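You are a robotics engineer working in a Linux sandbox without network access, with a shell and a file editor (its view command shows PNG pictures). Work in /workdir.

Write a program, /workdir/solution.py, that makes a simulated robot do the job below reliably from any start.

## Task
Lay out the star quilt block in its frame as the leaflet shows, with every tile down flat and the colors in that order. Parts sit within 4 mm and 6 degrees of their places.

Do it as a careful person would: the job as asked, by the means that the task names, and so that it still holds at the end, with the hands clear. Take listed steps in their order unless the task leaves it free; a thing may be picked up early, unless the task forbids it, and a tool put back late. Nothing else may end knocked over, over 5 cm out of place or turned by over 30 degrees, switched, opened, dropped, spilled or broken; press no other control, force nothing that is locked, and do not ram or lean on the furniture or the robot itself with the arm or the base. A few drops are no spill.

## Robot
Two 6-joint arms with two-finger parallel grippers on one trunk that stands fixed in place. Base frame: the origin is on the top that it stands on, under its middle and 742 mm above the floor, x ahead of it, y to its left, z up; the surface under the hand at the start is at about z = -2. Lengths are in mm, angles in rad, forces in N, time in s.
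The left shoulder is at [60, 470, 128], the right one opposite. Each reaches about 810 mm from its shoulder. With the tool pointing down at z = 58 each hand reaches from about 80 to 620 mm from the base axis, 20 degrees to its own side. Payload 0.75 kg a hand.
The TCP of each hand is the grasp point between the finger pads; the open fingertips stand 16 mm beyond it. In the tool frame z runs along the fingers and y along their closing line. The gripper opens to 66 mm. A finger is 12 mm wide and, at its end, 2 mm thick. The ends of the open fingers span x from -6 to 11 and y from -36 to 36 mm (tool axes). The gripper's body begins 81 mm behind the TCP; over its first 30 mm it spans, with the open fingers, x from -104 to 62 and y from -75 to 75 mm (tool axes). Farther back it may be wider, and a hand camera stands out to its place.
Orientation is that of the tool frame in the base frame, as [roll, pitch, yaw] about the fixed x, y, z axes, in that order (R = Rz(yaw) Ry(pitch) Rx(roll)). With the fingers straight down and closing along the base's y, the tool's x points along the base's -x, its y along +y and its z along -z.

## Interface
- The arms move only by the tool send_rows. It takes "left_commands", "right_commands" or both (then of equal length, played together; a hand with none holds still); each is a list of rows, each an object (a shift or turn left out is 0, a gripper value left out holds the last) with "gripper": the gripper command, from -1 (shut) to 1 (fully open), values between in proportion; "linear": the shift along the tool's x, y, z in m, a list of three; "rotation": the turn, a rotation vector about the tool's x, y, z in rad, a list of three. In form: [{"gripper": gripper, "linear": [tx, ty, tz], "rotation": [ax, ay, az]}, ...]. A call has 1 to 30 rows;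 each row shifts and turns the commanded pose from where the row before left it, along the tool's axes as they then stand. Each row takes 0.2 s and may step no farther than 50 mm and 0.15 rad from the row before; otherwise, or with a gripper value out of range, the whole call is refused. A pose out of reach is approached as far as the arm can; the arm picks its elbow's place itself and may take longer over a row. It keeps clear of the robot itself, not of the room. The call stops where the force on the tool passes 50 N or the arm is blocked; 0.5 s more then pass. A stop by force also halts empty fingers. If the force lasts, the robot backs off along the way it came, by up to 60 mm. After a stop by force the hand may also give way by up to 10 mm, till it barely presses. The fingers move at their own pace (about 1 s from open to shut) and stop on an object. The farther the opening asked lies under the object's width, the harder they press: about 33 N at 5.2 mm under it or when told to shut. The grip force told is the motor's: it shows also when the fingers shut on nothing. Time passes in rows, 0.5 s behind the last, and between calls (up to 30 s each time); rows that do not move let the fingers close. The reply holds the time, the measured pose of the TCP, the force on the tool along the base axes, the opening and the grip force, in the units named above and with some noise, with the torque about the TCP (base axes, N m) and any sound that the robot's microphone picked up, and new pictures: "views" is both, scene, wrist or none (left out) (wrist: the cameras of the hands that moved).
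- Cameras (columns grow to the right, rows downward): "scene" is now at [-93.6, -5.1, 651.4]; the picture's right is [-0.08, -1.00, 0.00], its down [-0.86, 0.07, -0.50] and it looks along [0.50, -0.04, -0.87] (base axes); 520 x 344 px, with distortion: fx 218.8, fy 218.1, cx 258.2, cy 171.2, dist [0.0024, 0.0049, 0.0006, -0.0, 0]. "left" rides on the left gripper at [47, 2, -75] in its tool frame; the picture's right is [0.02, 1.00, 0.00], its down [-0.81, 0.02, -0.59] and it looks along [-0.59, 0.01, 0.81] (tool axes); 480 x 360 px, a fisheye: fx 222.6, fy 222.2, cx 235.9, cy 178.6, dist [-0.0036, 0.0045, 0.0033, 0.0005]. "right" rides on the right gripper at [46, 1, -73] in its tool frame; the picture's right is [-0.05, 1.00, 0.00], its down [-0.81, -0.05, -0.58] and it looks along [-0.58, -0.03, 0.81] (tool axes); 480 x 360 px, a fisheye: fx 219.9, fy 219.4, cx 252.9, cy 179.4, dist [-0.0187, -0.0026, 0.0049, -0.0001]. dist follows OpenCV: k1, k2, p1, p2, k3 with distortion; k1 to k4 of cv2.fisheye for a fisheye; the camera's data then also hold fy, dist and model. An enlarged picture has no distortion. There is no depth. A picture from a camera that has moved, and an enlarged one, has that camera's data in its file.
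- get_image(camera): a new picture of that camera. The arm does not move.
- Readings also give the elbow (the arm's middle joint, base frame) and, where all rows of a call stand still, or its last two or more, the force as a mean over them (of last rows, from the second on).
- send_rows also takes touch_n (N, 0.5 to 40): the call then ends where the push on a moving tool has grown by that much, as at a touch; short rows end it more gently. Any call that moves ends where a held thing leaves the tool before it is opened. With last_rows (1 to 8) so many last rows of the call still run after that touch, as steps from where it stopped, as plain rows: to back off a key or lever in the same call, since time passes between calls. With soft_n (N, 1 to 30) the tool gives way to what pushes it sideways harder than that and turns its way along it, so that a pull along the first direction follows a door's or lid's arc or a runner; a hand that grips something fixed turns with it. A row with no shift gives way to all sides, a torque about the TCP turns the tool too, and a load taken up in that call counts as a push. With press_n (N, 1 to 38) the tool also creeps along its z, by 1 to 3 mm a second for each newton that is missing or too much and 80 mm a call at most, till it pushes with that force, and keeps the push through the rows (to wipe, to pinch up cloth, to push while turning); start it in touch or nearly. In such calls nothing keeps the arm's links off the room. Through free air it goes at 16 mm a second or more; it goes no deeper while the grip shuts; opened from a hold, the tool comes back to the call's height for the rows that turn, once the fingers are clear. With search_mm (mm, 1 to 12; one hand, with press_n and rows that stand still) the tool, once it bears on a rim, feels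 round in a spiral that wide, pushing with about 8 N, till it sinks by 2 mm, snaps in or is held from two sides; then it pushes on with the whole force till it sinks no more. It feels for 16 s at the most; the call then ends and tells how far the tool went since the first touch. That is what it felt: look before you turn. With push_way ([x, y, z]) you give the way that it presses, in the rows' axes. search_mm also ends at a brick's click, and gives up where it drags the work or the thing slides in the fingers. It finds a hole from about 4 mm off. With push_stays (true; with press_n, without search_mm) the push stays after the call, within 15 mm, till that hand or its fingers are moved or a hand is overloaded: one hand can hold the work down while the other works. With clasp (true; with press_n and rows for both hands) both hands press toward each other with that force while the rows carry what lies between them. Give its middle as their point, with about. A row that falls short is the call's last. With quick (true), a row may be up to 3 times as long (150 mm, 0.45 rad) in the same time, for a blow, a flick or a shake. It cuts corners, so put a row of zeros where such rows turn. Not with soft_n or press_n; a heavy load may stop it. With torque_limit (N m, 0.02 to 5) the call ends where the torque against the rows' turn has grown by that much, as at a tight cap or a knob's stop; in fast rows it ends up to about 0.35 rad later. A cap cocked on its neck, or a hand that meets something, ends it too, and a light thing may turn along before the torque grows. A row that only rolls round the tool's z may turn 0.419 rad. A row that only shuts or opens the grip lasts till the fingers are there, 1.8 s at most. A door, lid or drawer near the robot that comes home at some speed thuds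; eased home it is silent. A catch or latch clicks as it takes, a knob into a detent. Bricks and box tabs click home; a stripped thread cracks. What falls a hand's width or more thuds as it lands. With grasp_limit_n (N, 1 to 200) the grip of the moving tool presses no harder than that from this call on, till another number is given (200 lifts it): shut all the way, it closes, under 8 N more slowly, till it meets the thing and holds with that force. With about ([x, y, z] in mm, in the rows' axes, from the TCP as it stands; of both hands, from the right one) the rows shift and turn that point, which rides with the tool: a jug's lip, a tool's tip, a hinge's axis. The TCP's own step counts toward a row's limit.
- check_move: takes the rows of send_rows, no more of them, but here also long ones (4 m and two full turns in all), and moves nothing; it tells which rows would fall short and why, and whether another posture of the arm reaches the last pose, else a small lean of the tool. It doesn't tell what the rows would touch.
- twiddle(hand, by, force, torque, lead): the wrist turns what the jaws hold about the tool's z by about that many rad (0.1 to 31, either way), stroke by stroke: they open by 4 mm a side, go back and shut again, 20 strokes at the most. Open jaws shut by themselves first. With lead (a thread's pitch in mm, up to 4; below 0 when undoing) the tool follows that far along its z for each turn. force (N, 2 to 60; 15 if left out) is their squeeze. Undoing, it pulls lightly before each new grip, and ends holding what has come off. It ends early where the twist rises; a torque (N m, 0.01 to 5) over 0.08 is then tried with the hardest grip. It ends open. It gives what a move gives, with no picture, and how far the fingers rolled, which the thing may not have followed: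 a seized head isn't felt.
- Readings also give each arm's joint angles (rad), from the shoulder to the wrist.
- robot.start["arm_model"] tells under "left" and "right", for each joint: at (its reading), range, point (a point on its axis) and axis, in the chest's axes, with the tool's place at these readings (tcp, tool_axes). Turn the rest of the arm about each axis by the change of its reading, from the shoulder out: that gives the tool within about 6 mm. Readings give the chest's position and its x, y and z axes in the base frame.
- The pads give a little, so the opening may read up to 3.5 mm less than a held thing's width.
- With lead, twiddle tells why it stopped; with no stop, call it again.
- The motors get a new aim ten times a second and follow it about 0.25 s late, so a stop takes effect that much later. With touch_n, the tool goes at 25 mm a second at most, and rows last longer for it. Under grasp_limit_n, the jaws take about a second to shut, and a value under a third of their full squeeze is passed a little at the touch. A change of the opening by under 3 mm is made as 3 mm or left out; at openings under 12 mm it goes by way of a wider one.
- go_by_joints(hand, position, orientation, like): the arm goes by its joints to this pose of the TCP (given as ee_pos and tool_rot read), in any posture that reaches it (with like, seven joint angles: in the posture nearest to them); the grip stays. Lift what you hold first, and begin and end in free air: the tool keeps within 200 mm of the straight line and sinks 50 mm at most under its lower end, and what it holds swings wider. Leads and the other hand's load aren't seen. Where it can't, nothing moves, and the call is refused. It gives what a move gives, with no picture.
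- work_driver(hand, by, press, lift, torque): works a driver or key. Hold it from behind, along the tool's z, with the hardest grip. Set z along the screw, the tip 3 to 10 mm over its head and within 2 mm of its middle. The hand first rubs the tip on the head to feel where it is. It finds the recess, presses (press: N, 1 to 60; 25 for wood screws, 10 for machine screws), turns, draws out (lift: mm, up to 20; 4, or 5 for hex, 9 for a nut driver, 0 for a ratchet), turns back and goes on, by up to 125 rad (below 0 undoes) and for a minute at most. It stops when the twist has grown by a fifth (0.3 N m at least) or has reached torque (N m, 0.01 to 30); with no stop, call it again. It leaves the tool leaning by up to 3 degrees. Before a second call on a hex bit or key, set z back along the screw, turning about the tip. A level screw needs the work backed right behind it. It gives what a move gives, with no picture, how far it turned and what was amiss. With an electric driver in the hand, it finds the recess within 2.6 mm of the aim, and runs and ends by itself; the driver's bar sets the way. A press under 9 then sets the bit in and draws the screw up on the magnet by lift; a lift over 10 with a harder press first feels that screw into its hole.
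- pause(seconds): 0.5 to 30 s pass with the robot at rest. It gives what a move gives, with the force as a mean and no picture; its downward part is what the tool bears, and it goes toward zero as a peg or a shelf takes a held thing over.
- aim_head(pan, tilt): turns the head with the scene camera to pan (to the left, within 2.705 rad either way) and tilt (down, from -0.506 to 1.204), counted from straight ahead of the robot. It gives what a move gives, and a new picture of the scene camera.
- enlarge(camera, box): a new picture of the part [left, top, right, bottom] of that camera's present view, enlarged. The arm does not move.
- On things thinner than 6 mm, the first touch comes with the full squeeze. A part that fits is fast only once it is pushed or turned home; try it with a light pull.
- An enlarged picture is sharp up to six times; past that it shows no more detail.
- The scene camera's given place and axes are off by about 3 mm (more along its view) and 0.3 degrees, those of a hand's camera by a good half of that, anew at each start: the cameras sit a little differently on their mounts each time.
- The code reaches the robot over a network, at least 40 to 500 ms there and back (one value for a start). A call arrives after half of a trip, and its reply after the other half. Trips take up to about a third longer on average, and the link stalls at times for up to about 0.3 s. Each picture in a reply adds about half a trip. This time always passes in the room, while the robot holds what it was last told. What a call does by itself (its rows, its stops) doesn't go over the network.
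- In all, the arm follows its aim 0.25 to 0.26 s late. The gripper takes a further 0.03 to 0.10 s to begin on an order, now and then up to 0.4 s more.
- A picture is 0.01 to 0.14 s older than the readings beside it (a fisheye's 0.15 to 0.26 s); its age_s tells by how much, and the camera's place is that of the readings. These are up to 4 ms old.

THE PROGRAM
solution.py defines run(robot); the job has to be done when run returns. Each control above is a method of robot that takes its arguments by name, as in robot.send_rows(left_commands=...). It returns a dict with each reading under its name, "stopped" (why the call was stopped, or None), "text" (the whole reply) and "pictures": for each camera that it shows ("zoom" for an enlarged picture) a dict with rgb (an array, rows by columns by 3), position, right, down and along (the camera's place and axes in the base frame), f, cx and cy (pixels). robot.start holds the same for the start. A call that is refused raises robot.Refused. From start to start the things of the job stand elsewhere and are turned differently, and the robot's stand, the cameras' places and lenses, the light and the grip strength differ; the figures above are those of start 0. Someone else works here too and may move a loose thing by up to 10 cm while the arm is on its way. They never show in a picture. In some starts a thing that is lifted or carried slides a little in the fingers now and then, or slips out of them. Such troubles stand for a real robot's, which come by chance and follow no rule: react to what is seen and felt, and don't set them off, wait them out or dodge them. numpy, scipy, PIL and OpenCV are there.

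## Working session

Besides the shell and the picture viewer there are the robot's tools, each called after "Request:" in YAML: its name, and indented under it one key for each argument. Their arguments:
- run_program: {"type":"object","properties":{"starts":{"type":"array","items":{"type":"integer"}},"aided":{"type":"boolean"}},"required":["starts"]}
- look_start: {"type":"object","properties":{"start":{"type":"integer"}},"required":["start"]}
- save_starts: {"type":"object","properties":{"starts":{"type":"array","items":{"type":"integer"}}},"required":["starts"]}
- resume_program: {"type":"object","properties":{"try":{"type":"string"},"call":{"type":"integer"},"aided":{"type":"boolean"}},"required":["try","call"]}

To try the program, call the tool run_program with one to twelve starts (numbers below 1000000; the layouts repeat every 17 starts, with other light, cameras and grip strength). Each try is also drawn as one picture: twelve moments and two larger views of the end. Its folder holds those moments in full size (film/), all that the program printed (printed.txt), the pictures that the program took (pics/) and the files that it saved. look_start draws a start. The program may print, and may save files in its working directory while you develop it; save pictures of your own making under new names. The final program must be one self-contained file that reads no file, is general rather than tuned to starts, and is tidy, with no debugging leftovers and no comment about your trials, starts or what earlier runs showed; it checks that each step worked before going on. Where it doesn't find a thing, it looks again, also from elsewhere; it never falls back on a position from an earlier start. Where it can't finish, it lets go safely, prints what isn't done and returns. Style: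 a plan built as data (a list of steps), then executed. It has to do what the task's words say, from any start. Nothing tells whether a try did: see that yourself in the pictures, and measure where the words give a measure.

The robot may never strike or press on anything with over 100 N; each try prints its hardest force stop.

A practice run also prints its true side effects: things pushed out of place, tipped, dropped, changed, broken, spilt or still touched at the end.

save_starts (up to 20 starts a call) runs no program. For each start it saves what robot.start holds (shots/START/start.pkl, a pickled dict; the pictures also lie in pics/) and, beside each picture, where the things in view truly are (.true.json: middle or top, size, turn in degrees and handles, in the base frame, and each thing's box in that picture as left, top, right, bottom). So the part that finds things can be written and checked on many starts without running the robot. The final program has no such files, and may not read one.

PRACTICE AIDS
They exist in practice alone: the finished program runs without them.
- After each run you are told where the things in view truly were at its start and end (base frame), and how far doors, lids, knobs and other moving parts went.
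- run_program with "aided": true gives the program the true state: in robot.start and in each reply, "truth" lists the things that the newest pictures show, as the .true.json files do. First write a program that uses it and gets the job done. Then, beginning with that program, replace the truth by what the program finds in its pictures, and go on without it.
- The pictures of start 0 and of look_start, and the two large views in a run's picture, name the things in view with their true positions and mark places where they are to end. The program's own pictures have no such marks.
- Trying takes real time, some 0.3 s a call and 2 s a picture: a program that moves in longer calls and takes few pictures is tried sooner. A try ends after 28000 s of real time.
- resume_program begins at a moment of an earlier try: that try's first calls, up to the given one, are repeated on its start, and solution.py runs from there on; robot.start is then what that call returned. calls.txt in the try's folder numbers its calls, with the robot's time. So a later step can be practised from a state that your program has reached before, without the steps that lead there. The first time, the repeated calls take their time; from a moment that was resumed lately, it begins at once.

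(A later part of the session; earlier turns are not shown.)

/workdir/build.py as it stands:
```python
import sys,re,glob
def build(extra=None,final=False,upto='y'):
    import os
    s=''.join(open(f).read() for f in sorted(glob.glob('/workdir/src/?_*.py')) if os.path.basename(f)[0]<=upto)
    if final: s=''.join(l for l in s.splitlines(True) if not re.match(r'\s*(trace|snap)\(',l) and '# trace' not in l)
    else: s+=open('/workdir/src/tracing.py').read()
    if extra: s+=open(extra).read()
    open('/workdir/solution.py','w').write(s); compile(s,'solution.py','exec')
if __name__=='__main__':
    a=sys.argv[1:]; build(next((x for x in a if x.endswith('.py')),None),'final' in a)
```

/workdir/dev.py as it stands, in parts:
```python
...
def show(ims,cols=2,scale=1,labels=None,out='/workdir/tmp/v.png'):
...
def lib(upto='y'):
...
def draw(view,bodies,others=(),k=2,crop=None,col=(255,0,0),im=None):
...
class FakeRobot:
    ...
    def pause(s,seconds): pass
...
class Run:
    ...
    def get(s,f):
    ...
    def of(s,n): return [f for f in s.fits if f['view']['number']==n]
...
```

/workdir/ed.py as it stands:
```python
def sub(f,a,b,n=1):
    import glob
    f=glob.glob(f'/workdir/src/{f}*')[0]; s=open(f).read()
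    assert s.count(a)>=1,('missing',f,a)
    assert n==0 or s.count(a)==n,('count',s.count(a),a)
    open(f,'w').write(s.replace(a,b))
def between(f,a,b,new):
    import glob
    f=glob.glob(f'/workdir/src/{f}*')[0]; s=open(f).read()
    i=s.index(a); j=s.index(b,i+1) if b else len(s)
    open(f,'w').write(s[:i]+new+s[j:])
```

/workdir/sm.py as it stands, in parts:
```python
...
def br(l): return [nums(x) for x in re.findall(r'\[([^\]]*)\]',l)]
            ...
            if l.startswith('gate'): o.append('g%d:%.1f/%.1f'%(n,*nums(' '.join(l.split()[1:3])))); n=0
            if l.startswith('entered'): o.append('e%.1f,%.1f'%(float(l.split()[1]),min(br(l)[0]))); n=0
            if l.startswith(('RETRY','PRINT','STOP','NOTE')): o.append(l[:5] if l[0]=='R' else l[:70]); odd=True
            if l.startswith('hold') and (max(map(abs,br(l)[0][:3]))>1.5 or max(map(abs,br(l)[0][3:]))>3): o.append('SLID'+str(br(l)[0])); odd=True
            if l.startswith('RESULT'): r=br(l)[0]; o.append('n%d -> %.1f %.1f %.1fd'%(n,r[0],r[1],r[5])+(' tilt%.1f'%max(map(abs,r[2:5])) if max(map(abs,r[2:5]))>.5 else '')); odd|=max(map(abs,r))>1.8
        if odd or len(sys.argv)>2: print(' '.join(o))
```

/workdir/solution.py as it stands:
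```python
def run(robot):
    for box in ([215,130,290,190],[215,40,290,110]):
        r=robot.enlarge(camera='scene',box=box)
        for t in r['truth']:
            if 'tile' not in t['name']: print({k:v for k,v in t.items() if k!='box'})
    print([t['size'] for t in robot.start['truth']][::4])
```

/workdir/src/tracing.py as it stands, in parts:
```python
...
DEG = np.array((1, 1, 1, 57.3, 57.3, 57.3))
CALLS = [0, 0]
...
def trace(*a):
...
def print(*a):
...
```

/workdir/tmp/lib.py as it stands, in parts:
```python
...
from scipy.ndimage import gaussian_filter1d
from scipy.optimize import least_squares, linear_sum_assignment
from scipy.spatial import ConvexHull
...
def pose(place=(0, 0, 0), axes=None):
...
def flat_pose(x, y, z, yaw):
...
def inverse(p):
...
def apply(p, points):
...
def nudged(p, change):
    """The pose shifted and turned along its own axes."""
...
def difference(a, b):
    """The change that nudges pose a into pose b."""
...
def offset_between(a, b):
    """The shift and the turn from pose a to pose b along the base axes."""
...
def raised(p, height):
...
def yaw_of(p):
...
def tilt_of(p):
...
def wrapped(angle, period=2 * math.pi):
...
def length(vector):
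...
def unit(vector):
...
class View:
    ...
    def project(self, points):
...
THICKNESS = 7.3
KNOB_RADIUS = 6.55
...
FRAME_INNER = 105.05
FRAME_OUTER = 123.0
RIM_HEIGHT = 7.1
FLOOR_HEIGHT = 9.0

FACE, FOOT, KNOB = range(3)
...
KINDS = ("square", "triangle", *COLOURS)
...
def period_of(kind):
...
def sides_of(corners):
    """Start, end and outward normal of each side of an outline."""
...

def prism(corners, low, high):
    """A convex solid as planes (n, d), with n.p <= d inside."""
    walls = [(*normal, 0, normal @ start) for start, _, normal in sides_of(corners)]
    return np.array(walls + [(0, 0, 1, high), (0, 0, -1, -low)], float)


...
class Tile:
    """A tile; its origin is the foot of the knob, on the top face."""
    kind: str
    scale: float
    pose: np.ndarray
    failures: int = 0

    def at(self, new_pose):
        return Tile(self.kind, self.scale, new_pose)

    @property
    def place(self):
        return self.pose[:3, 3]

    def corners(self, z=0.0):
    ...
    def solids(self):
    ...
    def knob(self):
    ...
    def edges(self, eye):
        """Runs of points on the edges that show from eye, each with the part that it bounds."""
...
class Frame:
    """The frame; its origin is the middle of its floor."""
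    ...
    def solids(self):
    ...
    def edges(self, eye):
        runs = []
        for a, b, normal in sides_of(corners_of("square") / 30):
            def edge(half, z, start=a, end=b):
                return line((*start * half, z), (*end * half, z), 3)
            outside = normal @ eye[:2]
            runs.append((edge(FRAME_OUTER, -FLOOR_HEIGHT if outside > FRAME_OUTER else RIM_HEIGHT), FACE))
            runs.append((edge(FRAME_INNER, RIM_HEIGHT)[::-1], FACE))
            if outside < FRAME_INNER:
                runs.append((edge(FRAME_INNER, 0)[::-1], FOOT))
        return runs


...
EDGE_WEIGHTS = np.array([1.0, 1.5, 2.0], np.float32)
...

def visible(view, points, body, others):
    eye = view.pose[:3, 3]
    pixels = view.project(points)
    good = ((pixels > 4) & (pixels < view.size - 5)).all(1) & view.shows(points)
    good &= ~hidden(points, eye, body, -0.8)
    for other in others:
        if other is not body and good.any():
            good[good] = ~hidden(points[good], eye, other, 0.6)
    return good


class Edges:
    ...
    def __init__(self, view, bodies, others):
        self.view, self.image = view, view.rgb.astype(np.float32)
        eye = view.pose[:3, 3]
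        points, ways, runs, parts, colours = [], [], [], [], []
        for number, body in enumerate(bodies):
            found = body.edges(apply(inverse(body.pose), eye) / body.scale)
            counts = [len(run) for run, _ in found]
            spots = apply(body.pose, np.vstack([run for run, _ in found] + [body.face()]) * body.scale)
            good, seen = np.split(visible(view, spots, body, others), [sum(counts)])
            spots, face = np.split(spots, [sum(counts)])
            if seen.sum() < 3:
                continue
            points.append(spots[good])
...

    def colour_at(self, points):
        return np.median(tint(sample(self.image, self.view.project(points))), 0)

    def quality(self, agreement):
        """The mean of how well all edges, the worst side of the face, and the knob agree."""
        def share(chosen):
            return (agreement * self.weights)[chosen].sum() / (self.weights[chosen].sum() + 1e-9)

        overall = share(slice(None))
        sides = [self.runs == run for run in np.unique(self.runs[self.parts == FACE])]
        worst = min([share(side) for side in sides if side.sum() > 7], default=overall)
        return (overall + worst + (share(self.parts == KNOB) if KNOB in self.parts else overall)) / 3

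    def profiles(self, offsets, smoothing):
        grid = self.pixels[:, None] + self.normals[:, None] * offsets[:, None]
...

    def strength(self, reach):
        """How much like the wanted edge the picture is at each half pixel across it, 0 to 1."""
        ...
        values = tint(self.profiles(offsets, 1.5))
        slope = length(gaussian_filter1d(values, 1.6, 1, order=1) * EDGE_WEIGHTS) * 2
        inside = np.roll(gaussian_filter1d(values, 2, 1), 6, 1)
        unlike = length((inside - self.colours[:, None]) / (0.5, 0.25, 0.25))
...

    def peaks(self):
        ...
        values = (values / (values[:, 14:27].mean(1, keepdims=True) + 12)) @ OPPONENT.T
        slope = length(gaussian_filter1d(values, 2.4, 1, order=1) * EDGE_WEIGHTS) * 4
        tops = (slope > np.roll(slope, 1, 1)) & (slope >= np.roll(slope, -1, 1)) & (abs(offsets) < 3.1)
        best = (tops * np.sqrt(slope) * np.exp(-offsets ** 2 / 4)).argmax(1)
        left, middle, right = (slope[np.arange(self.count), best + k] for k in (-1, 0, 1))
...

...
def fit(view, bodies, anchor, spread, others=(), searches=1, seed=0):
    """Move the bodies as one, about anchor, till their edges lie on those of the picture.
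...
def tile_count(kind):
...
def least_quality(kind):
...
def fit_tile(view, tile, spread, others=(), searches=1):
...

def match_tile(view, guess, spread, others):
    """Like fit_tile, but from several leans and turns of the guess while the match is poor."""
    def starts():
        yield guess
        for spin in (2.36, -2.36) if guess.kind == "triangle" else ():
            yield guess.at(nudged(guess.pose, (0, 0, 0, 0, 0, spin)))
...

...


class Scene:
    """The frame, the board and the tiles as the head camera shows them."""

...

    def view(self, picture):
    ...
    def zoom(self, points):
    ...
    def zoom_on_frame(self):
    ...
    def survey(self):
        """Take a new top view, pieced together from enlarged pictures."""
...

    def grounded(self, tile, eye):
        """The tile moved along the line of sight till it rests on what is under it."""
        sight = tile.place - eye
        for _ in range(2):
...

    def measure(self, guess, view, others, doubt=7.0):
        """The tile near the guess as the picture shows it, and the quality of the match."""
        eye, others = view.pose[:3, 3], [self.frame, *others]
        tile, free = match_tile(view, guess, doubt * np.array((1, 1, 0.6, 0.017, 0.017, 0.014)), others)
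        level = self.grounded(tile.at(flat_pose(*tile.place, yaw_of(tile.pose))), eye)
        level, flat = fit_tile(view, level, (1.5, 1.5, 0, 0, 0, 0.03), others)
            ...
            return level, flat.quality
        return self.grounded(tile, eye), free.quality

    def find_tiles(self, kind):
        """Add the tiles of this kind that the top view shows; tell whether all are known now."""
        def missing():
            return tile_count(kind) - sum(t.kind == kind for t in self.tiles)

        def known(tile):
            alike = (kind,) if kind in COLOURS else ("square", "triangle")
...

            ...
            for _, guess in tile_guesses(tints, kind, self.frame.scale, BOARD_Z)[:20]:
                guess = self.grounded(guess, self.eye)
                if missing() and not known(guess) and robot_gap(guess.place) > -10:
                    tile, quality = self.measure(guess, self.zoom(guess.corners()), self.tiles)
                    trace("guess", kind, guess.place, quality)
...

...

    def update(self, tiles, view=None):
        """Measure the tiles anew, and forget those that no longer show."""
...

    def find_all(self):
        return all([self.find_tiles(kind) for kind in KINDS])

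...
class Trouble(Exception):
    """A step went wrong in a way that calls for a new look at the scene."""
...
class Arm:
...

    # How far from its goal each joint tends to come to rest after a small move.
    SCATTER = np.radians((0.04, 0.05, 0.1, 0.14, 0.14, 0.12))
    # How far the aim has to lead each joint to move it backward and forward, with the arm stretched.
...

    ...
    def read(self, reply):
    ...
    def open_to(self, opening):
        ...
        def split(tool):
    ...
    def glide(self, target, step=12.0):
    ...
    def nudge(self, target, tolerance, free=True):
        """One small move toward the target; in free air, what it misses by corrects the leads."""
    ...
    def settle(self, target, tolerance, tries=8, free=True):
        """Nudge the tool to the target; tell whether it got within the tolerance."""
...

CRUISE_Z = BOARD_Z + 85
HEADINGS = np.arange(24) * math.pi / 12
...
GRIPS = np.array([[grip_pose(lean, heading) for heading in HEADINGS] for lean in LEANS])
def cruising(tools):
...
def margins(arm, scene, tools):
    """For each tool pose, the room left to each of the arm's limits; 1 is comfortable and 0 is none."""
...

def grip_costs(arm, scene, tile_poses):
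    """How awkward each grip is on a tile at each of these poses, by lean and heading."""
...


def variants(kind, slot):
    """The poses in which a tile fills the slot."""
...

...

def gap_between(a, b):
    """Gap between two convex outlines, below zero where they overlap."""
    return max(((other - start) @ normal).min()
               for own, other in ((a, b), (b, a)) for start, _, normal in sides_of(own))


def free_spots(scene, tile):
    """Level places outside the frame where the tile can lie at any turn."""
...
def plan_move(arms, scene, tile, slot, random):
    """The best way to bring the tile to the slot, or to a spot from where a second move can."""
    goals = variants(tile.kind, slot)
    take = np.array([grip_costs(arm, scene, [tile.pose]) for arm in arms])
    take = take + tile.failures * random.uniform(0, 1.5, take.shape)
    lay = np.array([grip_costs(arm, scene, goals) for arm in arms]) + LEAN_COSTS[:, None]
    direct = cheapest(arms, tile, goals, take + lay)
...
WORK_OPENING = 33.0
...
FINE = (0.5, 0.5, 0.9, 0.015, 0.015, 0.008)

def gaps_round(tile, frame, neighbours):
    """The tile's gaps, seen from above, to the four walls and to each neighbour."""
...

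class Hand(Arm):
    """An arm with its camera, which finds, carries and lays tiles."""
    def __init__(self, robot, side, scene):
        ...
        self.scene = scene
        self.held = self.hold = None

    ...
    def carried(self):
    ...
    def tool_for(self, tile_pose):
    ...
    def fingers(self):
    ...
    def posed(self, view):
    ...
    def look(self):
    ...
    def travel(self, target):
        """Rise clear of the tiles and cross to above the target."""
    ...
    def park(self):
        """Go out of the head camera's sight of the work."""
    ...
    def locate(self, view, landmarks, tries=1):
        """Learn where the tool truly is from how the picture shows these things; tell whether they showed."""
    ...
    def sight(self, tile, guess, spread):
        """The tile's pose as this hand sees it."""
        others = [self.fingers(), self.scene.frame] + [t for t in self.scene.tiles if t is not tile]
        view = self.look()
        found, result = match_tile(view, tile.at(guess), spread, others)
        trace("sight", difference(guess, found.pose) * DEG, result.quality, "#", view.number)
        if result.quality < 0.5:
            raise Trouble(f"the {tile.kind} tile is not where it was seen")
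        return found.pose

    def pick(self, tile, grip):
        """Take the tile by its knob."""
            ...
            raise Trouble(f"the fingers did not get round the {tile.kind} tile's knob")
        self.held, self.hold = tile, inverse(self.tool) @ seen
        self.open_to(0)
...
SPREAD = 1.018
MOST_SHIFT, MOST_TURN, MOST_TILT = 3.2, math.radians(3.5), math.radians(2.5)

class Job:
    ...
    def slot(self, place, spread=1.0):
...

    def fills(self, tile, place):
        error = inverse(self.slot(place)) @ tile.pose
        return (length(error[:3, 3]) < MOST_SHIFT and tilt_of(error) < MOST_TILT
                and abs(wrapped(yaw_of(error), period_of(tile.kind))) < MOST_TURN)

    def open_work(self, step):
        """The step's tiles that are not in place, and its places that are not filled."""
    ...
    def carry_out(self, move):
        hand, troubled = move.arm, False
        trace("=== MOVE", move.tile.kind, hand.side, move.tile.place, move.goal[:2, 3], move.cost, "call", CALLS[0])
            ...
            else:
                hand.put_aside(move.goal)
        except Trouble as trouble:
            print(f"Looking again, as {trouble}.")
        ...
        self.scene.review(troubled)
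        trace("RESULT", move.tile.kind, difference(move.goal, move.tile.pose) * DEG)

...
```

View /workdir/tmp/v.png

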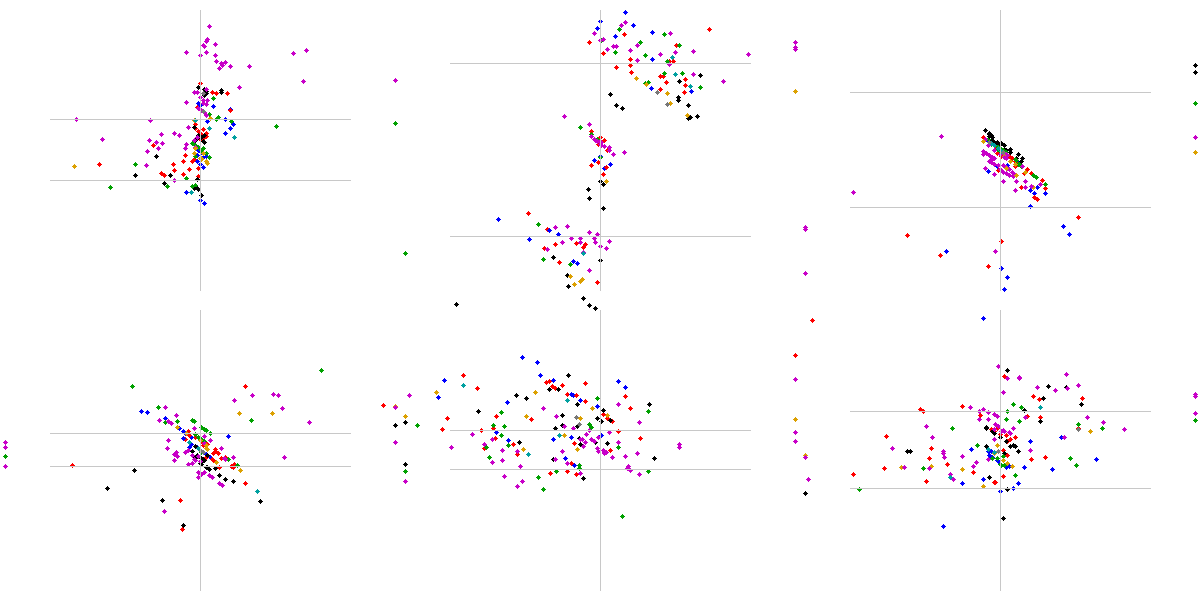

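```bash
cd /workdir && export OMP_NUM_THREADS=1 && python3 - <<'E'
from ed import *
sub('b_','RIM_HEIGHT = 7.1\nFLOOR_HEIGHT = 9.0','RIM_HEIGHT = 6.3\nFLOOR_HEIGHT = 9.8\nWALL_SHADOW = 1.1')
sub('b_','edge(FRAME_INNER, 0)','edge(FRAME_INNER, -WALL_SHADOW)')
sub('c_','def visible(view','''def within(points, body):
    local = apply(inverse(body.pose), points) / body.scale
    return np.any([(local @ planes[:, :3].T < planes[:, 3]).all(1) for planes in body.solids()], 0)


def on_joints(points, ways, parts, body, others):
    """Which edge points of the body have another thing close beside them, with a dark joint between."""
    up = body.pose[:3, 2]
    beyond = points + 4 * np.cross(unit(ways), up) + np.where(parts == FOOT, 2.5, -2.5)[:, None] * up
    near = [o for o in others if o is not body and not isinstance(o, Fingers) and length((o.pose - body.pose)[:3, 3]) < 150]
    return (parts != KNOB) & np.any([within(beyond, other) for other in near], 0)


def visible(view''')
between('c_','        points, ways, runs, parts, colours = [], [], [], [], []','    def colour_at','''        columns = []
        for number, body in enumerate(bodies):
            found = body.edges(apply(inverse(body.pose), eye) / body.scale)
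            counts = [len(run) for run, _ in found]
            spots = apply(body.pose, np.vstack([run for run, _ in found] + [body.face()]) * body.scale)
            good, seen = np.split(visible(view, spots, body, others), [sum(counts)])
            spots, face = np.split(spots, [sum(counts)])
            if seen.sum() < 3:
                continue
            ways = np.vstack([np.gradient(run, axis=0) for run, _ in found]) @ body.pose[:3, :3].T
            runs = np.repeat(100 * number + np.arange(len(found)), counts)
            parts = np.repeat([part for _, part in found], counts)
            joints = on_joints(spots, ways, parts, body, others)
            good &= ~joints | (parts == FACE)
            palette = np.full((3, 3), np.nan)
            palette[FACE] = self.colour_at(face[seen])
            if KNOB in parts[good]:
                palette[KNOB] = self.colour_at(apply(body.pose, body.knob() * body.scale))
            columns.append([column[good] for column in (spots, ways, runs, parts, joints, palette[parts])])
        self.count = sum(len(column[0]) for column in columns)
        if self.count:
            self.points, ways, self.runs, self.parts, self.joints, self.colours = map(np.concatenate, zip(*columns))
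            self.pixels = view.project(self.points)
            along = view.project(self.points + 0.1 * ways) - self.pixels
            self.normals = unit(along)[:, ::-1] * (-1, 1)
            self.weights = np.minimum(1.0, 10 * length(along) / 3) * np.select([self.parts == KNOB, self.joints], [1.5, 0.5], 1)

''')
sub('c_','np.unique(self.runs[self.parts == FACE])]','np.unique(self.runs[self.parts == FACE])]\n        sides = [side & ~self.joints for side in sides]')
sub('c_','''        slope = length(gaussian_filter1d(values, 1.6, 1, order=1) * EDGE_WEIGHTS) * 2
''','''        change = gaussian_filter1d(values, 1.6, 1, order=1)
        slope = length(change * EDGE_WEIGHTS) * 2 * self.possible(change)
''')
sub('c_','''        slope = length(gaussian_filter1d(values, 2.4, 1, order=1) * EDGE_WEIGHTS) * 4
        tops = (slope > np.roll(slope, 1, 1)) & (slope >= np.roll(slope, -1, 1)) & (abs(offsets) < 3.1)
''','''        change = gaussian_filter1d(values, 2.4, 1, order=1)
        slope = length(change * EDGE_WEIGHTS) * 4
        tops = (slope > np.roll(slope, 1, 1)) & (slope >= np.roll(slope, -1, 1))
        tops &= (abs(offsets) < 3.1) & self.possible(change)
''')
sub('c_','    def strength(self','''    def possible(self, change):
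        """Where the edge can be: at a joint, only where the picture darkens outward."""
        return ~self.joints[:, None] | (change[..., 0] < 0)

    def strength(self''')
E
cat > t26.py <<'E'
from dev import *
globals().update(lib())
import lib as B,sys
B.trace=lambda *a:None
ims=[]
for s in sys.argv[1:]:
    R=Run(s); Fr=Frame(**R.frame); Fr.pose=raised(Fr.pose,.8)
    ns=sorted({f['view']['number'] for f in R.fits if not f['view']['fisheye'] and f['view']['number']>45})
    for n in ns[7:]:
        F=R.of(n); v,b,o=R.get(F[0]); T=[t for t in b+o if isinstance(t,Tile) and abs(apply(inverse(Fr.pose),t.place))[:2].max()<110]
        for t in T: t.pose=flat_pose(*t.place[:2],Fr.pose[2,3]+THICKNESS*t.scale,yaw_of(t.pose))
        for rep in range(2):
          Q=[]
          for t in T:
            g,r=fit_tile(v,t,(1.2,1.2,0,0,0,.02),[Fr]+[x for x in T if x is not t]); d=difference(t.pose,g.pose); t.pose=g.pose; Q.append(r.quality)
            if rep==0 and t is T[0]: d0=d
        g,r=fit_tile(v,T[0],(1,1,2,.06,.06,.02),[Fr]+T[1:],0)
        gap=[gaps_round(t,Fr,[x for x in T if x is not t]).min() for t in T]
        print(s[-2:],n,T[0].kind[:3],d0[:2],'%.1f'%np.degrees(d0[5]),'q %.2f free %.2f tilt %.1f'%(Q[0],r.quality,np.degrees(tilt_of(g.pose))),'minq %.2f %s gap %.1f'%(min(Q),T[np.argmin(Q)].kind[:3],min(gap)))
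    ims.append(draw(v,T,[Fr],2)[30:640,150:900])
show(ims[1:],2)
E
python3 t26.py 016_start11 016_start12 016_start13
```

```text
11 99 tri [-0.54  0.14] 0.0 q 0.85 free 0.86 tilt 0.2 minq 0.81 squ gap 0.1
11 106 nav [-0.91 -0.4 ] 0.2 q 0.83 free 0.83 tilt 0.4 minq 0.79 squ gap 0.1
11 115 nav [ 0.14 -0.6 ] 0.6 q 0.85 free 0.85 tilt 0.1 minq 0.79 squ gap 0.1
11 122 nav [-0.12 -0.16] 0.2 q 0.85 free 0.85 tilt 0.7 minq 0.79 squ gap 0.1
11 129 nav [-0.32 -0.46] 0.5 q 0.85 free 0.85 tilt 0.2 minq 0.79 squ gap 0.1
11 136 nav [-0.18 -0.34] 0.1 q 0.82 free 0.82 tilt 0.3 minq 0.80 squ gap 0.1
11 143 pin [0.62 0.28] -0.3 q 0.79 free 0.82 tilt 1.1 minq 0.79 squ gap 0.1
11 150 pin [0.6  0.15] -0.0 q 0.80 free 0.81 tilt 0.8 minq 0.78 squ gap 0.0
11 157 pin [0.49 0.34] 0.1 q 0.78 free 0.78 tilt 0.1 minq 0.78 pin gap 0.1
11 164 tea [ 1.19 -0.4 ] -0.3 q 0.89 free 0.89 tilt 0.5 minq 0.80 tri gap 0.1
11 171 tea [ 0.56 -0.16] 0.0 q 0.89 free 0.88 tilt 0.4 minq 0.78 tri gap 0.0
11 178 yel [-0.36 -0.23] 0.0 q 0.82 free 0.82 tilt 0.6 minq 0.53 nav gap -0.5
11 185 yel [ 0.43 -0.5 ] 0.1 q 0.87 free 0.88 tilt 0.2 minq 0.61 nav gap 0.1
12 100 tri [0.47 0.18] 0.0 q 0.87 free 0.87 tilt 0.4 minq 0.82 squ gap -0.5
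12 107 nav [-0.26 -0.01] -0.2 q 0.85 free 0.86 tilt 0.3 minq 0.82 squ gap -0.5
12 114 nav [0.01 0.51] -0.0 q 0.85 free 0.86 tilt 0.3 minq 0.82 squ gap -0.5
12 121 pin [0.15 0.48] 0.1 q 0.87 free 0.87 tilt 0.4 minq 0.81 squ gap -0.6
12 128 pin [0.76 0.  ] 0.3 q 0.84 free 0.84 tilt 0.5 minq 0.80 squ gap -0.6
12 135 tea [-0.36 -0.05] -0.2 q 0.89 free 0.89 tilt 0.6 minq 0.80 squ gap -0.5
12 144 tea [-0.87  0.37] -0.6 q 0.85 free 0.86 tilt 0.6 minq 0.75 pin gap -0.5
12 153 yel [-0.2  -0.72] -0.3 q 0.80 free 0.80 tilt 0.9 minq 0.58 nav gap -0.5
12 160 yel [-0.32 -0.  ] 0.5 q 0.88 free 0.86 tilt 1.1 minq 0.62 nav gap -0.5
12 169 yel [ 0.   -0.65] 0.1 q 0.86 free 0.84 tilt 1.1 minq 0.50 nav gap -2.2
13 100 tri [-0.18  0.58] -0.0 q 0.87 free 0.87 tilt 0.4 minq 0.83 squ gap -0.1
13 107 nav [ 0.09 -0.53] 0.0 q 0.82 free 0.84 tilt 0.4 minq 0.82 nav gap -0.0
13 114 nav [-0.02 -0.87] 0.8 q 0.83 free 0.83 tilt 0.3 minq 0.81 nav gap -0.0
13 121 pin [-0.12 -0.52] 0.1 q 0.84 free 0.84 tilt 0.2 minq 0.81 squ gap -0.1
13 128 pin [1.04 0.5 ] 0.0 q 0.85 free 0.85 tilt 0.1 minq 0.79 squ gap -0.1
13 135 pin [0.41 0.13] -0.2 q 0.84 free 0.84 tilt 0.3 minq 0.81 squ gap -0.1
13 142 tea [ 0.94 -0.19] 0.3 q 0.82 free 0.83 tilt 0.5 minq 0.76 pin gap -0.1
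13 149 tea [0.51 0.33] -0.1 q 0.87 free 0.86 tilt 0.5 minq 0.75 pin gap -0.1
13 156 tea [0.09 0.21] 0.0 q 0.81 free 0.82 tilt 0.4 minq 0.78 pin gap -0.1
13 165 yel [ 0.66 -0.95] -0.4 q 0.90 free 0.92 tilt 0.4 minq 0.58 nav gap -0.1
13 176 yel [-0.73 -0.14] 0.0 q 0.83 free 0.84 tilt 0.7 minq 0.57 nav gap -0.0
13 183 yel [0.08 0.91] -0.2 q 0.64 free 0.72 tilt 2.3 minq 0.58 nav gap -0.1
13 192 yel [0.15 0.53] -0.1 q 0.78 free 0.76 tilt 1.2 minq 0.54 nav gap -0.0
13 199 yel [-0.15 -1.2 ] 0.3 q 0.82 free 0.82 tilt 1.2 minq 0.40 nav gap -18.7
```

View /workdir/tmp/v.png

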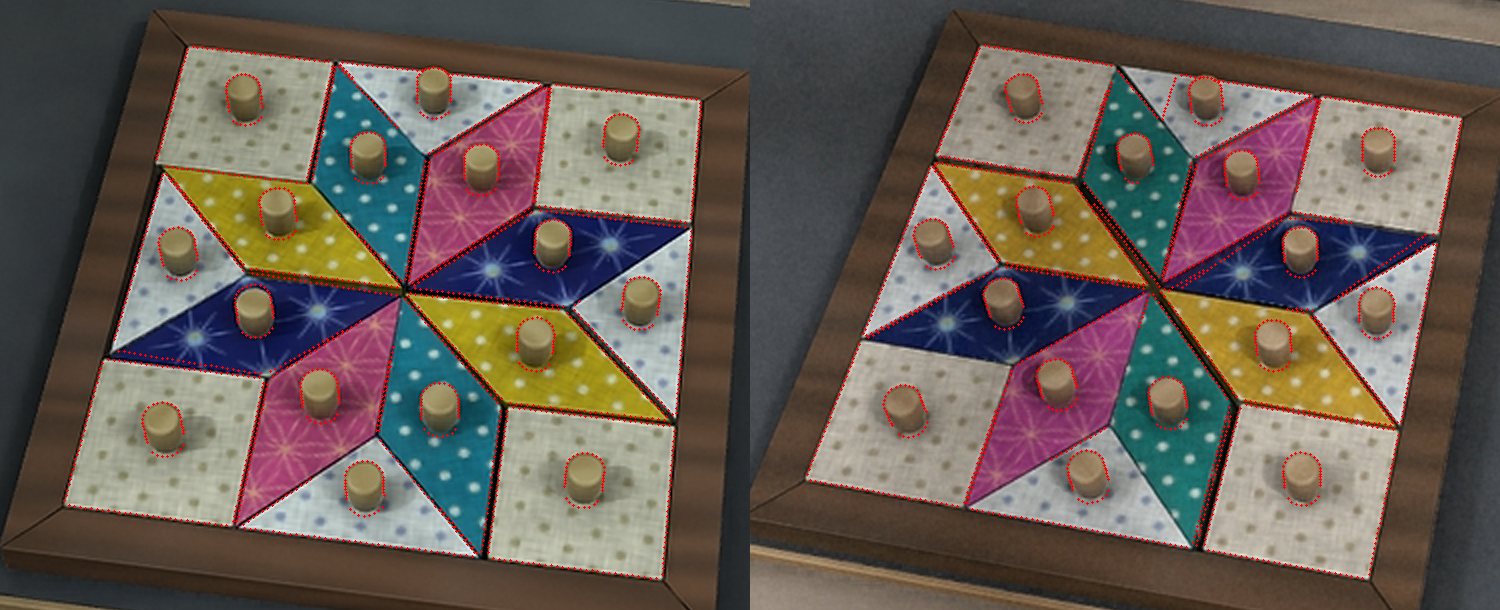

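```bash
cd /workdir && export OMP_NUM_THREADS=1 && python3 - <<'E'
from ed import *
# fit
sub('c_','''        change = gaussian_filter1d(values, 1.6, 1, order=1)
        slope = length(change * EDGE_WEIGHTS) * 2 * self.possible(change)
''','''        slope = length(gaussian_filter1d(values, 1.6, 1, order=1) * EDGE_WEIGHTS) * 2 * ~self.joints[:, None]
''')
between('c_','    def possible(self','    def strength(self','')
sub('c_','''        tops &= (abs(offsets) < 3.1) & self.possible(change)
''','''        # At a joint, the body's own edge is the one where the picture darkens outward.
        tops &= (abs(offsets) < 3.1) & (~self.joints[:, None] | (change[..., 0] < 0))
''')
between('c_','    def quality(self','    def profiles','''    def quality(self, agreement):
        """The mean of how well all free edges, the worst side of the face, and the knob agree."""
        def share(chosen):
            return (agreement * self.weights)[chosen].sum() / (self.weights[chosen].sum() + 1e-9)

        overall = share(~self.joints)
        sides = [(self.runs == run) & ~self.joints for run in np.unique(self.runs[self.parts == FACE])]
        worst = min([share(side) for side in sides if side.sum() > 7], default=overall)
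        return (overall + worst + (share(self.parts == KNOB) if KNOB in self.parts else overall)) / 3

''')
sub('b_','    failures: int = 0\n','    seated: bool = False\n    failures: int = 0\n')
# scene
sub('d_','def match_tile(view, guess, spread, others):','def match_tile(view, guess, spread, others, spins=()):')
sub('d_','''for spin in (2.36, -2.36) if guess.kind == "triangle" else ():''','for spin in spins:')
sub('d_','def measure(self, guess, view, others, doubt=7.0):','def measure(self, guess):')
between('d_','        """The tile near the guess as the picture','        level = self.grounded','''        """The tile near the guess as a new picture shows it, and the quality of the match."""
        view, others = self.zoom(guess.corners()), self.others_than(guess)
        spins = (2.36, -2.36) if guess.kind == "triangle" else ()
        tile, free = match_tile(view, guess, (7, 7, 4, 0.12, 0.12, 0.1), others, spins)
''')
sub('d_','yaw_of(tile.pose))), eye)','yaw_of(tile.pose))))')
sub('d_','self.grounded(tile, eye), free','self.grounded(tile), free')
sub('d_','def grounded(self, tile, eye):','def grounded(self, tile):')
sub('d_','sight = tile.place - eye','sight = tile.place - self.eye')
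sub('d_','self.grounded(guess, self.eye)','self.grounded(guess)')
sub('d_','self.measure(guess, self.zoom(guess.corners()), self.tiles)','self.measure(guess)')
between('d_','    def update(self',None,'''    def others_than(self, tile):
        return [self.frame] + [t for t in self.tiles if t is not tile]

    def find_all(self):
        return all([self.find_tiles(kind) for kind in KINDS])

    def follow_frame(self):
        """Take a picture of the frame, and move it and its tiles in the map if it has shifted."""
        view = self.zoom_on_frame()
        result = fit(view, [self.frame], self.frame.pose, (1.5, 1.5, 0, 0, 0, 0.006), self.tiles)
        trace("frame", result.change[:6] * DEG, result.support)
        if result.support > 0.45 and length(result.change[[0, 1, 5]] * (1, 1, 100)) > 0.8:
            for thing in [t for t in self.tiles if t.seated] + [self.frame]:
                thing.pose = result.motion @ thing.pose
        return view

    def review(self, everything):
        """Look again at the laid tiles, or at all; search for any that no longer show."""
        view, gone = self.follow_frame(), []
        for tile in self.tiles:
            if tile.seated:
                found, result = fit_tile(view, tile, (1.2, 1.2, 0, 0, 0, 0.012), self.others_than(tile))
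                quality = result.quality
            elif everything:
                found, quality = self.measure(tile)
            else:
                continue
            trace("seen", tile.kind, difference(tile.pose, found.pose) * DEG, quality, "#", CALLS[1])
            if quality > least_quality(tile.kind):
                tile.pose = found.pose
            else:
                gone.append(tile)
        self.tiles = [t for t in self.tiles if t not in gone]
        if any(map(self.missing, KINDS)):
            self.survey()
            self.find_all()
        for tile in gone:
            self.keep_if_laid(tile)

    def keep_if_laid(self, tile):
        """A laid tile that matched poorly still counts as laid, unless it has turned up elsewhere."""
        same = [t for t in self.tiles if t.kind == tile.kind and length(t.place - tile.place) < 6]
        if tile.seated and (same or self.missing(tile.kind)):
            self.tiles = [t for t in self.tiles if t not in same] + [tile]
''')
sub('d_','''        def missing():
            return tile_count(kind) - sum(t.kind == kind for t in self.tiles)

''','')
sub('d_','missing()','self.missing(kind)',0)
sub('d_','    def find_tiles(self','''    def missing(self, kind):
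        return tile_count(kind) - sum(t.kind == kind for t in self.tiles)

    def find_tiles(self''')
sub('g_','BOARD_Z + 85','BOARD_Z + 80')
sub('f_','(0.04, 0.05, 0.1, 0.14, 0.14, 0.12)','(0.06, 0.08, 0.12, 0.16, 0.16, 0.14)')
# hand
sub('h_','self.held = self.hold = None','self.held = self.grip = self.hold = None')
sub('h_','''        others = [self.fingers(), self.scene.frame] + [t for t in self.scene.tiles if t is not tile]
        view = self.look()
        found, result = match_tile(view, tile.at(guess), spread, others)
''','''        view = self.look()
        others = [self.fingers(), *self.scene.others_than(tile)]
        if tile.seated:
            self.locate(view, self.laid())
            found, result = fit_tile(self.posed(view), tile, (1, 1, 0.3, 0, 0, 0.005), others)
        else:
            found, result = follow_tile(view, tile.at(guess), spread, others)
''')
between('h_','        self.held, self.hold = tile, inverse',None,'''        self.held, self.grip, self.hold = tile, grip, inverse(self.tool) @ seen
        self.open_to(0)
        self.hold[1, 3] = 0
        trace("shut", self.opening)
        self.feel_hold()

    def feel_hold(self):
        if self.opening < 0.8 * KNOB_RADIUS * self.held.scale:
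            raise Trouble(f"the {self.held.kind} tile is not in the fingers")

    def check_hold(self, view, doubt=0.5):
        """Measure how the tile sits in the fingers now."""
        self.feel_hold()
        spread = doubt * np.array((1.2, 1.2, 1, 0.015, 0.015, 0.05))
        found, result = follow_tile(view, self.carried, spread, [self.fingers()])
        trace("hold", difference(self.carried.pose, found.pose) * DEG, result.quality, self.opening, "#", view.number)
        if result.quality < 0.35:
            raise Trouble(f"the {found.kind} tile does not show in the fingers")
        self.hold = inverse(self.tool) @ found.pose

    def lift(self):
        self.held.seated = False
        self.glide(raised(self.tool, 18))
        self.check_hold(self.look(), 1.0)

    def laid(self):
        return [self.scene.frame] + [t for t in self.scene.tiles if t.seated and t is not self.held]

    def observe(self, entry):
        """Measure the hold and the hand's place, and make sure that the tile can be laid from this hold."""
        view = self.look()
        self.check_hold(view)
        if not self.locate(view, self.laid()):
            raise Trouble("the frame is not as it was seen")
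        if margins(self, self.scene, self.tool_for(entry)).min() < -0.2:
            raise Trouble(f"the {self.held.kind} tile has slid too far in the fingers")

    def heights(self):
        """How far each corner of the carried tile's underside is above the frame's floor."""
        return self.carried.corners(-THICKNESS)[:, 2] - self.scene.frame.pose[2, 3]

    def enter(self, entry):
        """Line the tile up just above its gap and lower it in; tell whether it went."""
        tops = THICKNESS * self.held.scale
        wanted = self.scene.gaps(self.held, entry).min()
        for attempt in range(14):
            self.nudge(self.tool_for(raised(entry, tops + 2.5)), FINE)
            gap = self.scene.gaps(self.held, self.carried.pose).min()
            if gap > min(wanted - 0.4 - 0.05 * attempt, 2) and self.heights().min() < tops + 3.5:
                break
        trace("gate", wanted, gap, self.heights())
        for _ in range(3):
            self.nudge(self.tool_for(raised(entry, 3)), FINE, free=False)
            if self.heights().max() < tops - 2:
                break
        trace("entered", self.scene.gaps(self.held, self.carried.pose).min(), self.heights())
        return self.heights().max() < tops - 2

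    def slide_home(self, goal):
        """Bring the tile to its place just above the floor; tell whether it is down."""
        for attempt in range(10):
            off = length((self.carried.corners() - self.held.at(goal).corners())[:, :2]).max()
            if off < 0.6 + 0.1 * attempt and self.heights().mean() < 2.2:
                break
            self.nudge(self.tool_for(raised(goal, 1.8 - 0.2 * attempt)), FINE, free=False)
        trace("home", offset_between(goal, self.carried.pose) * DEG)
        return self.heights().mean() < 2.2

    def lay(self, goal):
        """Lay the gripped tile at its place in the frame; one that is down already is only slid."""
        if not (self.held.seated and length(self.held.place - goal[:3, 3]) < 8 and self.slide_home(goal)):
            self.lift()
            entry = self.scene.roomiest(self.held, goal)
            self.travel(self.tool_for(entry))
            self.observe(entry)
            for _ in range(4):
                self.glide(self.tool_for(raised(entry, THICKNESS + 9)))
                self.observe(entry)
                if self.enter(entry) and self.slide_home(goal):
                    break
                trace("RETRY", self.heights())
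            else:
                raise Trouble(f"the {self.held.kind} tile did not go into its gap")
        self.feel_hold()
        tile = self.release()
        tile.pose, tile.seated = flat_pose(*tile.place[:2], goal[2, 3], yaw_of(tile.pose)), True

    def put_down(self, spot):
        """Put the carried tile down on a free spot."""
        tool = spot @ self.grip
        lowest = self.held.at(tool @ self.hold).corners(-THICKNESS)[:, 2].min()
        tool = raised(tool, spot[2, 3] - THICKNESS * self.held.scale - lowest)
        self.travel(tool)
        self.glide(raised(tool, 6))
        self.settle(tool, (4, 4, 1, 0.1, 0.1, 0.1), 3, free=False)
        self.release()

    def release(self):
        tile = self.held
        tile.pose, tile.seated, self.held = self.carried.pose, False, None
        self.open_to(WORK_OPENING)
        return tile

    def let_go(self):
        """Free the hand after trouble: what it still holds goes down on the nearest free spot."""
        self.read(self.robot.pause(seconds=1))
        for _ in range(2 if self.held else 0):
            try:
                self.feel_hold()
                spots = [nudged(spot, (0, 0, 0, 0, 0, yaw)) for spot in free_spots(self.scene, self.held) for yaw in HEADINGS]
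                tools = np.array(spots) @ self.grip
                costs = awkwardness(self, self.scene, tools) + length(tools[:, :3, 3] - self.tool[:3, 3]) / 150
                return self.put_down(spots[costs.argmin()])
            except Trouble:
                continue
        if self.held:
            self.release()
''')
between('h_','def gaps_round','class Hand','')
between('g_','def gap_between','def free_spots','')
sub('b_','def prism(','''def gap_between(a, b):
    """Gap between two convex outlines, below zero where they overlap."""
    return max(((other - start) @ normal).min()
               for own, other in ((a, b), (b, a)) for start, _, normal in sides_of(own))


def prism(''')
sub('d_','    def find_all(self','''    def neighbours(self, tile, at):
        return [t for t in self.tiles if t.seated and t is not tile and length(t.place - at[:3, 3]) < 130]

    def gaps(self, tile, at):
        """The gaps that the tile has at this pose, seen from above: to the four walls and to each neighbour."""
        back = inverse(self.frame.pose)
        own = apply(back, tile.at(at).corners(-THICKNESS))[:, :2]
        return np.r_[FRAME_INNER * self.frame.scale - np.r_[own.max(0), -own.min(0)],
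                     [gap_between(own, apply(back, t.corners())[:, :2]) for t in self.neighbours(tile, at)]]

    def roomiest(self, tile, goal):
        """The pose near the goal at which the tile is easiest to lower between its neighbours."""
        def moved(change):
            return nudged(goal, (*change[:2], 0, 0, 0, change[2] / 50))

        def crowding(change):
            return np.exp(-self.gaps(tile, moved(change)) / 0.75).sum() + (change ** 2).sum() / 2500

        return moved(minimize(crowding, np.zeros(3), bounds=[(-6, 6)] * 3, options={"maxiter": 15}).x)

    def find_all(self''')
sub('a_','import least_squares, linear_sum_assignment','import linear_sum_assignment, minimize')
sub('d_','class Scene:','''def follow_tile(view, guess, spread, others):
    """Fit a tile close to the guess, or farther off where that matches clearly better."""
    near = fit_tile(view, guess, spread, others)
    if near[1].quality > 0.75:
        return near
    far = match_tile(view, guess, np.maximum(spread, (3, 3, 3, 0.08, 0.08, 0.12)), others)
    return far if far[1].quality > near[1].quality + 0.15 else near


class Scene:''')
between('g_','def grip_costs','def variants','''def awkwardness(arm, scene, tools):
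    """How near the arm comes to its limits at these tool poses and above them."""
    room = np.minimum(margins(arm, scene, tools), margins(arm, scene, cruising(tools)))
    return (np.maximum(room, 0.01) ** -2).sum(-1)


def grip_costs(arm, scene, tile_poses):
    """The awkwardness of each grip on a tile at each of these poses, by lean and heading."""
    return awkwardness(arm, scene, np.asarray(tile_poses)[..., None, None, :, :] @ GRIPS)


''')
sub('g_','''    goals = variants(tile.kind, slot)
''','''    goals = variants(tile.kind, slot)
    if tile.seated:
        goals = [min(goals, key=lambda goal: abs(difference(goal, tile.pose)[5]))]
''')
# job
between('i_','    def fills(self','    def open_work','''    def fills(self, tile, place):
        error = inverse(self.slot(place)) @ tile.pose
        return (tile.seated and length(error[:3, 3]) < MOST_SHIFT
                and abs(wrapped(yaw_of(error), period_of(tile.kind))) < MOST_TURN)

''')
sub('i_','MOST_SHIFT, MOST_TURN, MOST_TILT = 3.2, math.radians(3.5), math.radians(2.5)','MOST_SHIFT, MOST_TURN = 3.2, math.radians(4.5)')
between('i_','            else:\n                hand.put_aside','        trace("RESULT"','''            else:
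                hand.lift()
                hand.put_down(move.goal)
        except Trouble as trouble:
            print(f"Looking again, as {trouble}.")
            move.tile.failures += 1
            hand.let_go()
        hand.park()
        self.scene.review(everything=not move.tile.seated)
''')
sub('i_','hand, troubled = move.arm, False','hand = move.arm')
sub('i_','difference(move.goal, move.tile.pose) * DEG','offset_between(move.goal, move.tile.pose) * DEG')
E
python3 - <<'E'
s=open('/workdir/sm.py').read()
s=s.replace("min(br(l)[0]))); n=0","max(br(l)[0]))); n=0\n            if l.startswith('home'): r=br(l)[0]; o.append('h%d:%.1f,%.1f,%.1f'%(n,*r[:3])); n=0").replace("'n%d -> %.1f %.1f %.1fd'%(n,","'-> %.1f %.1f %.1fd'%(")
open('/workdir/sm.py','w').write(s)
E
python3 build.py; python3 -m pyflakes solution.py 2>&1 | head; python3 t9.py 0 7
```

```text
python3.13: No module named pyflakes
0 True npty True [0.35 0.52 0.31] tilt err 0.3 [0.48 0.72 0.75] 12s
7 True npty True [0.58 0.49 0.39] tilt err 1.0 [0.58 0.6  0.74] 13s
```

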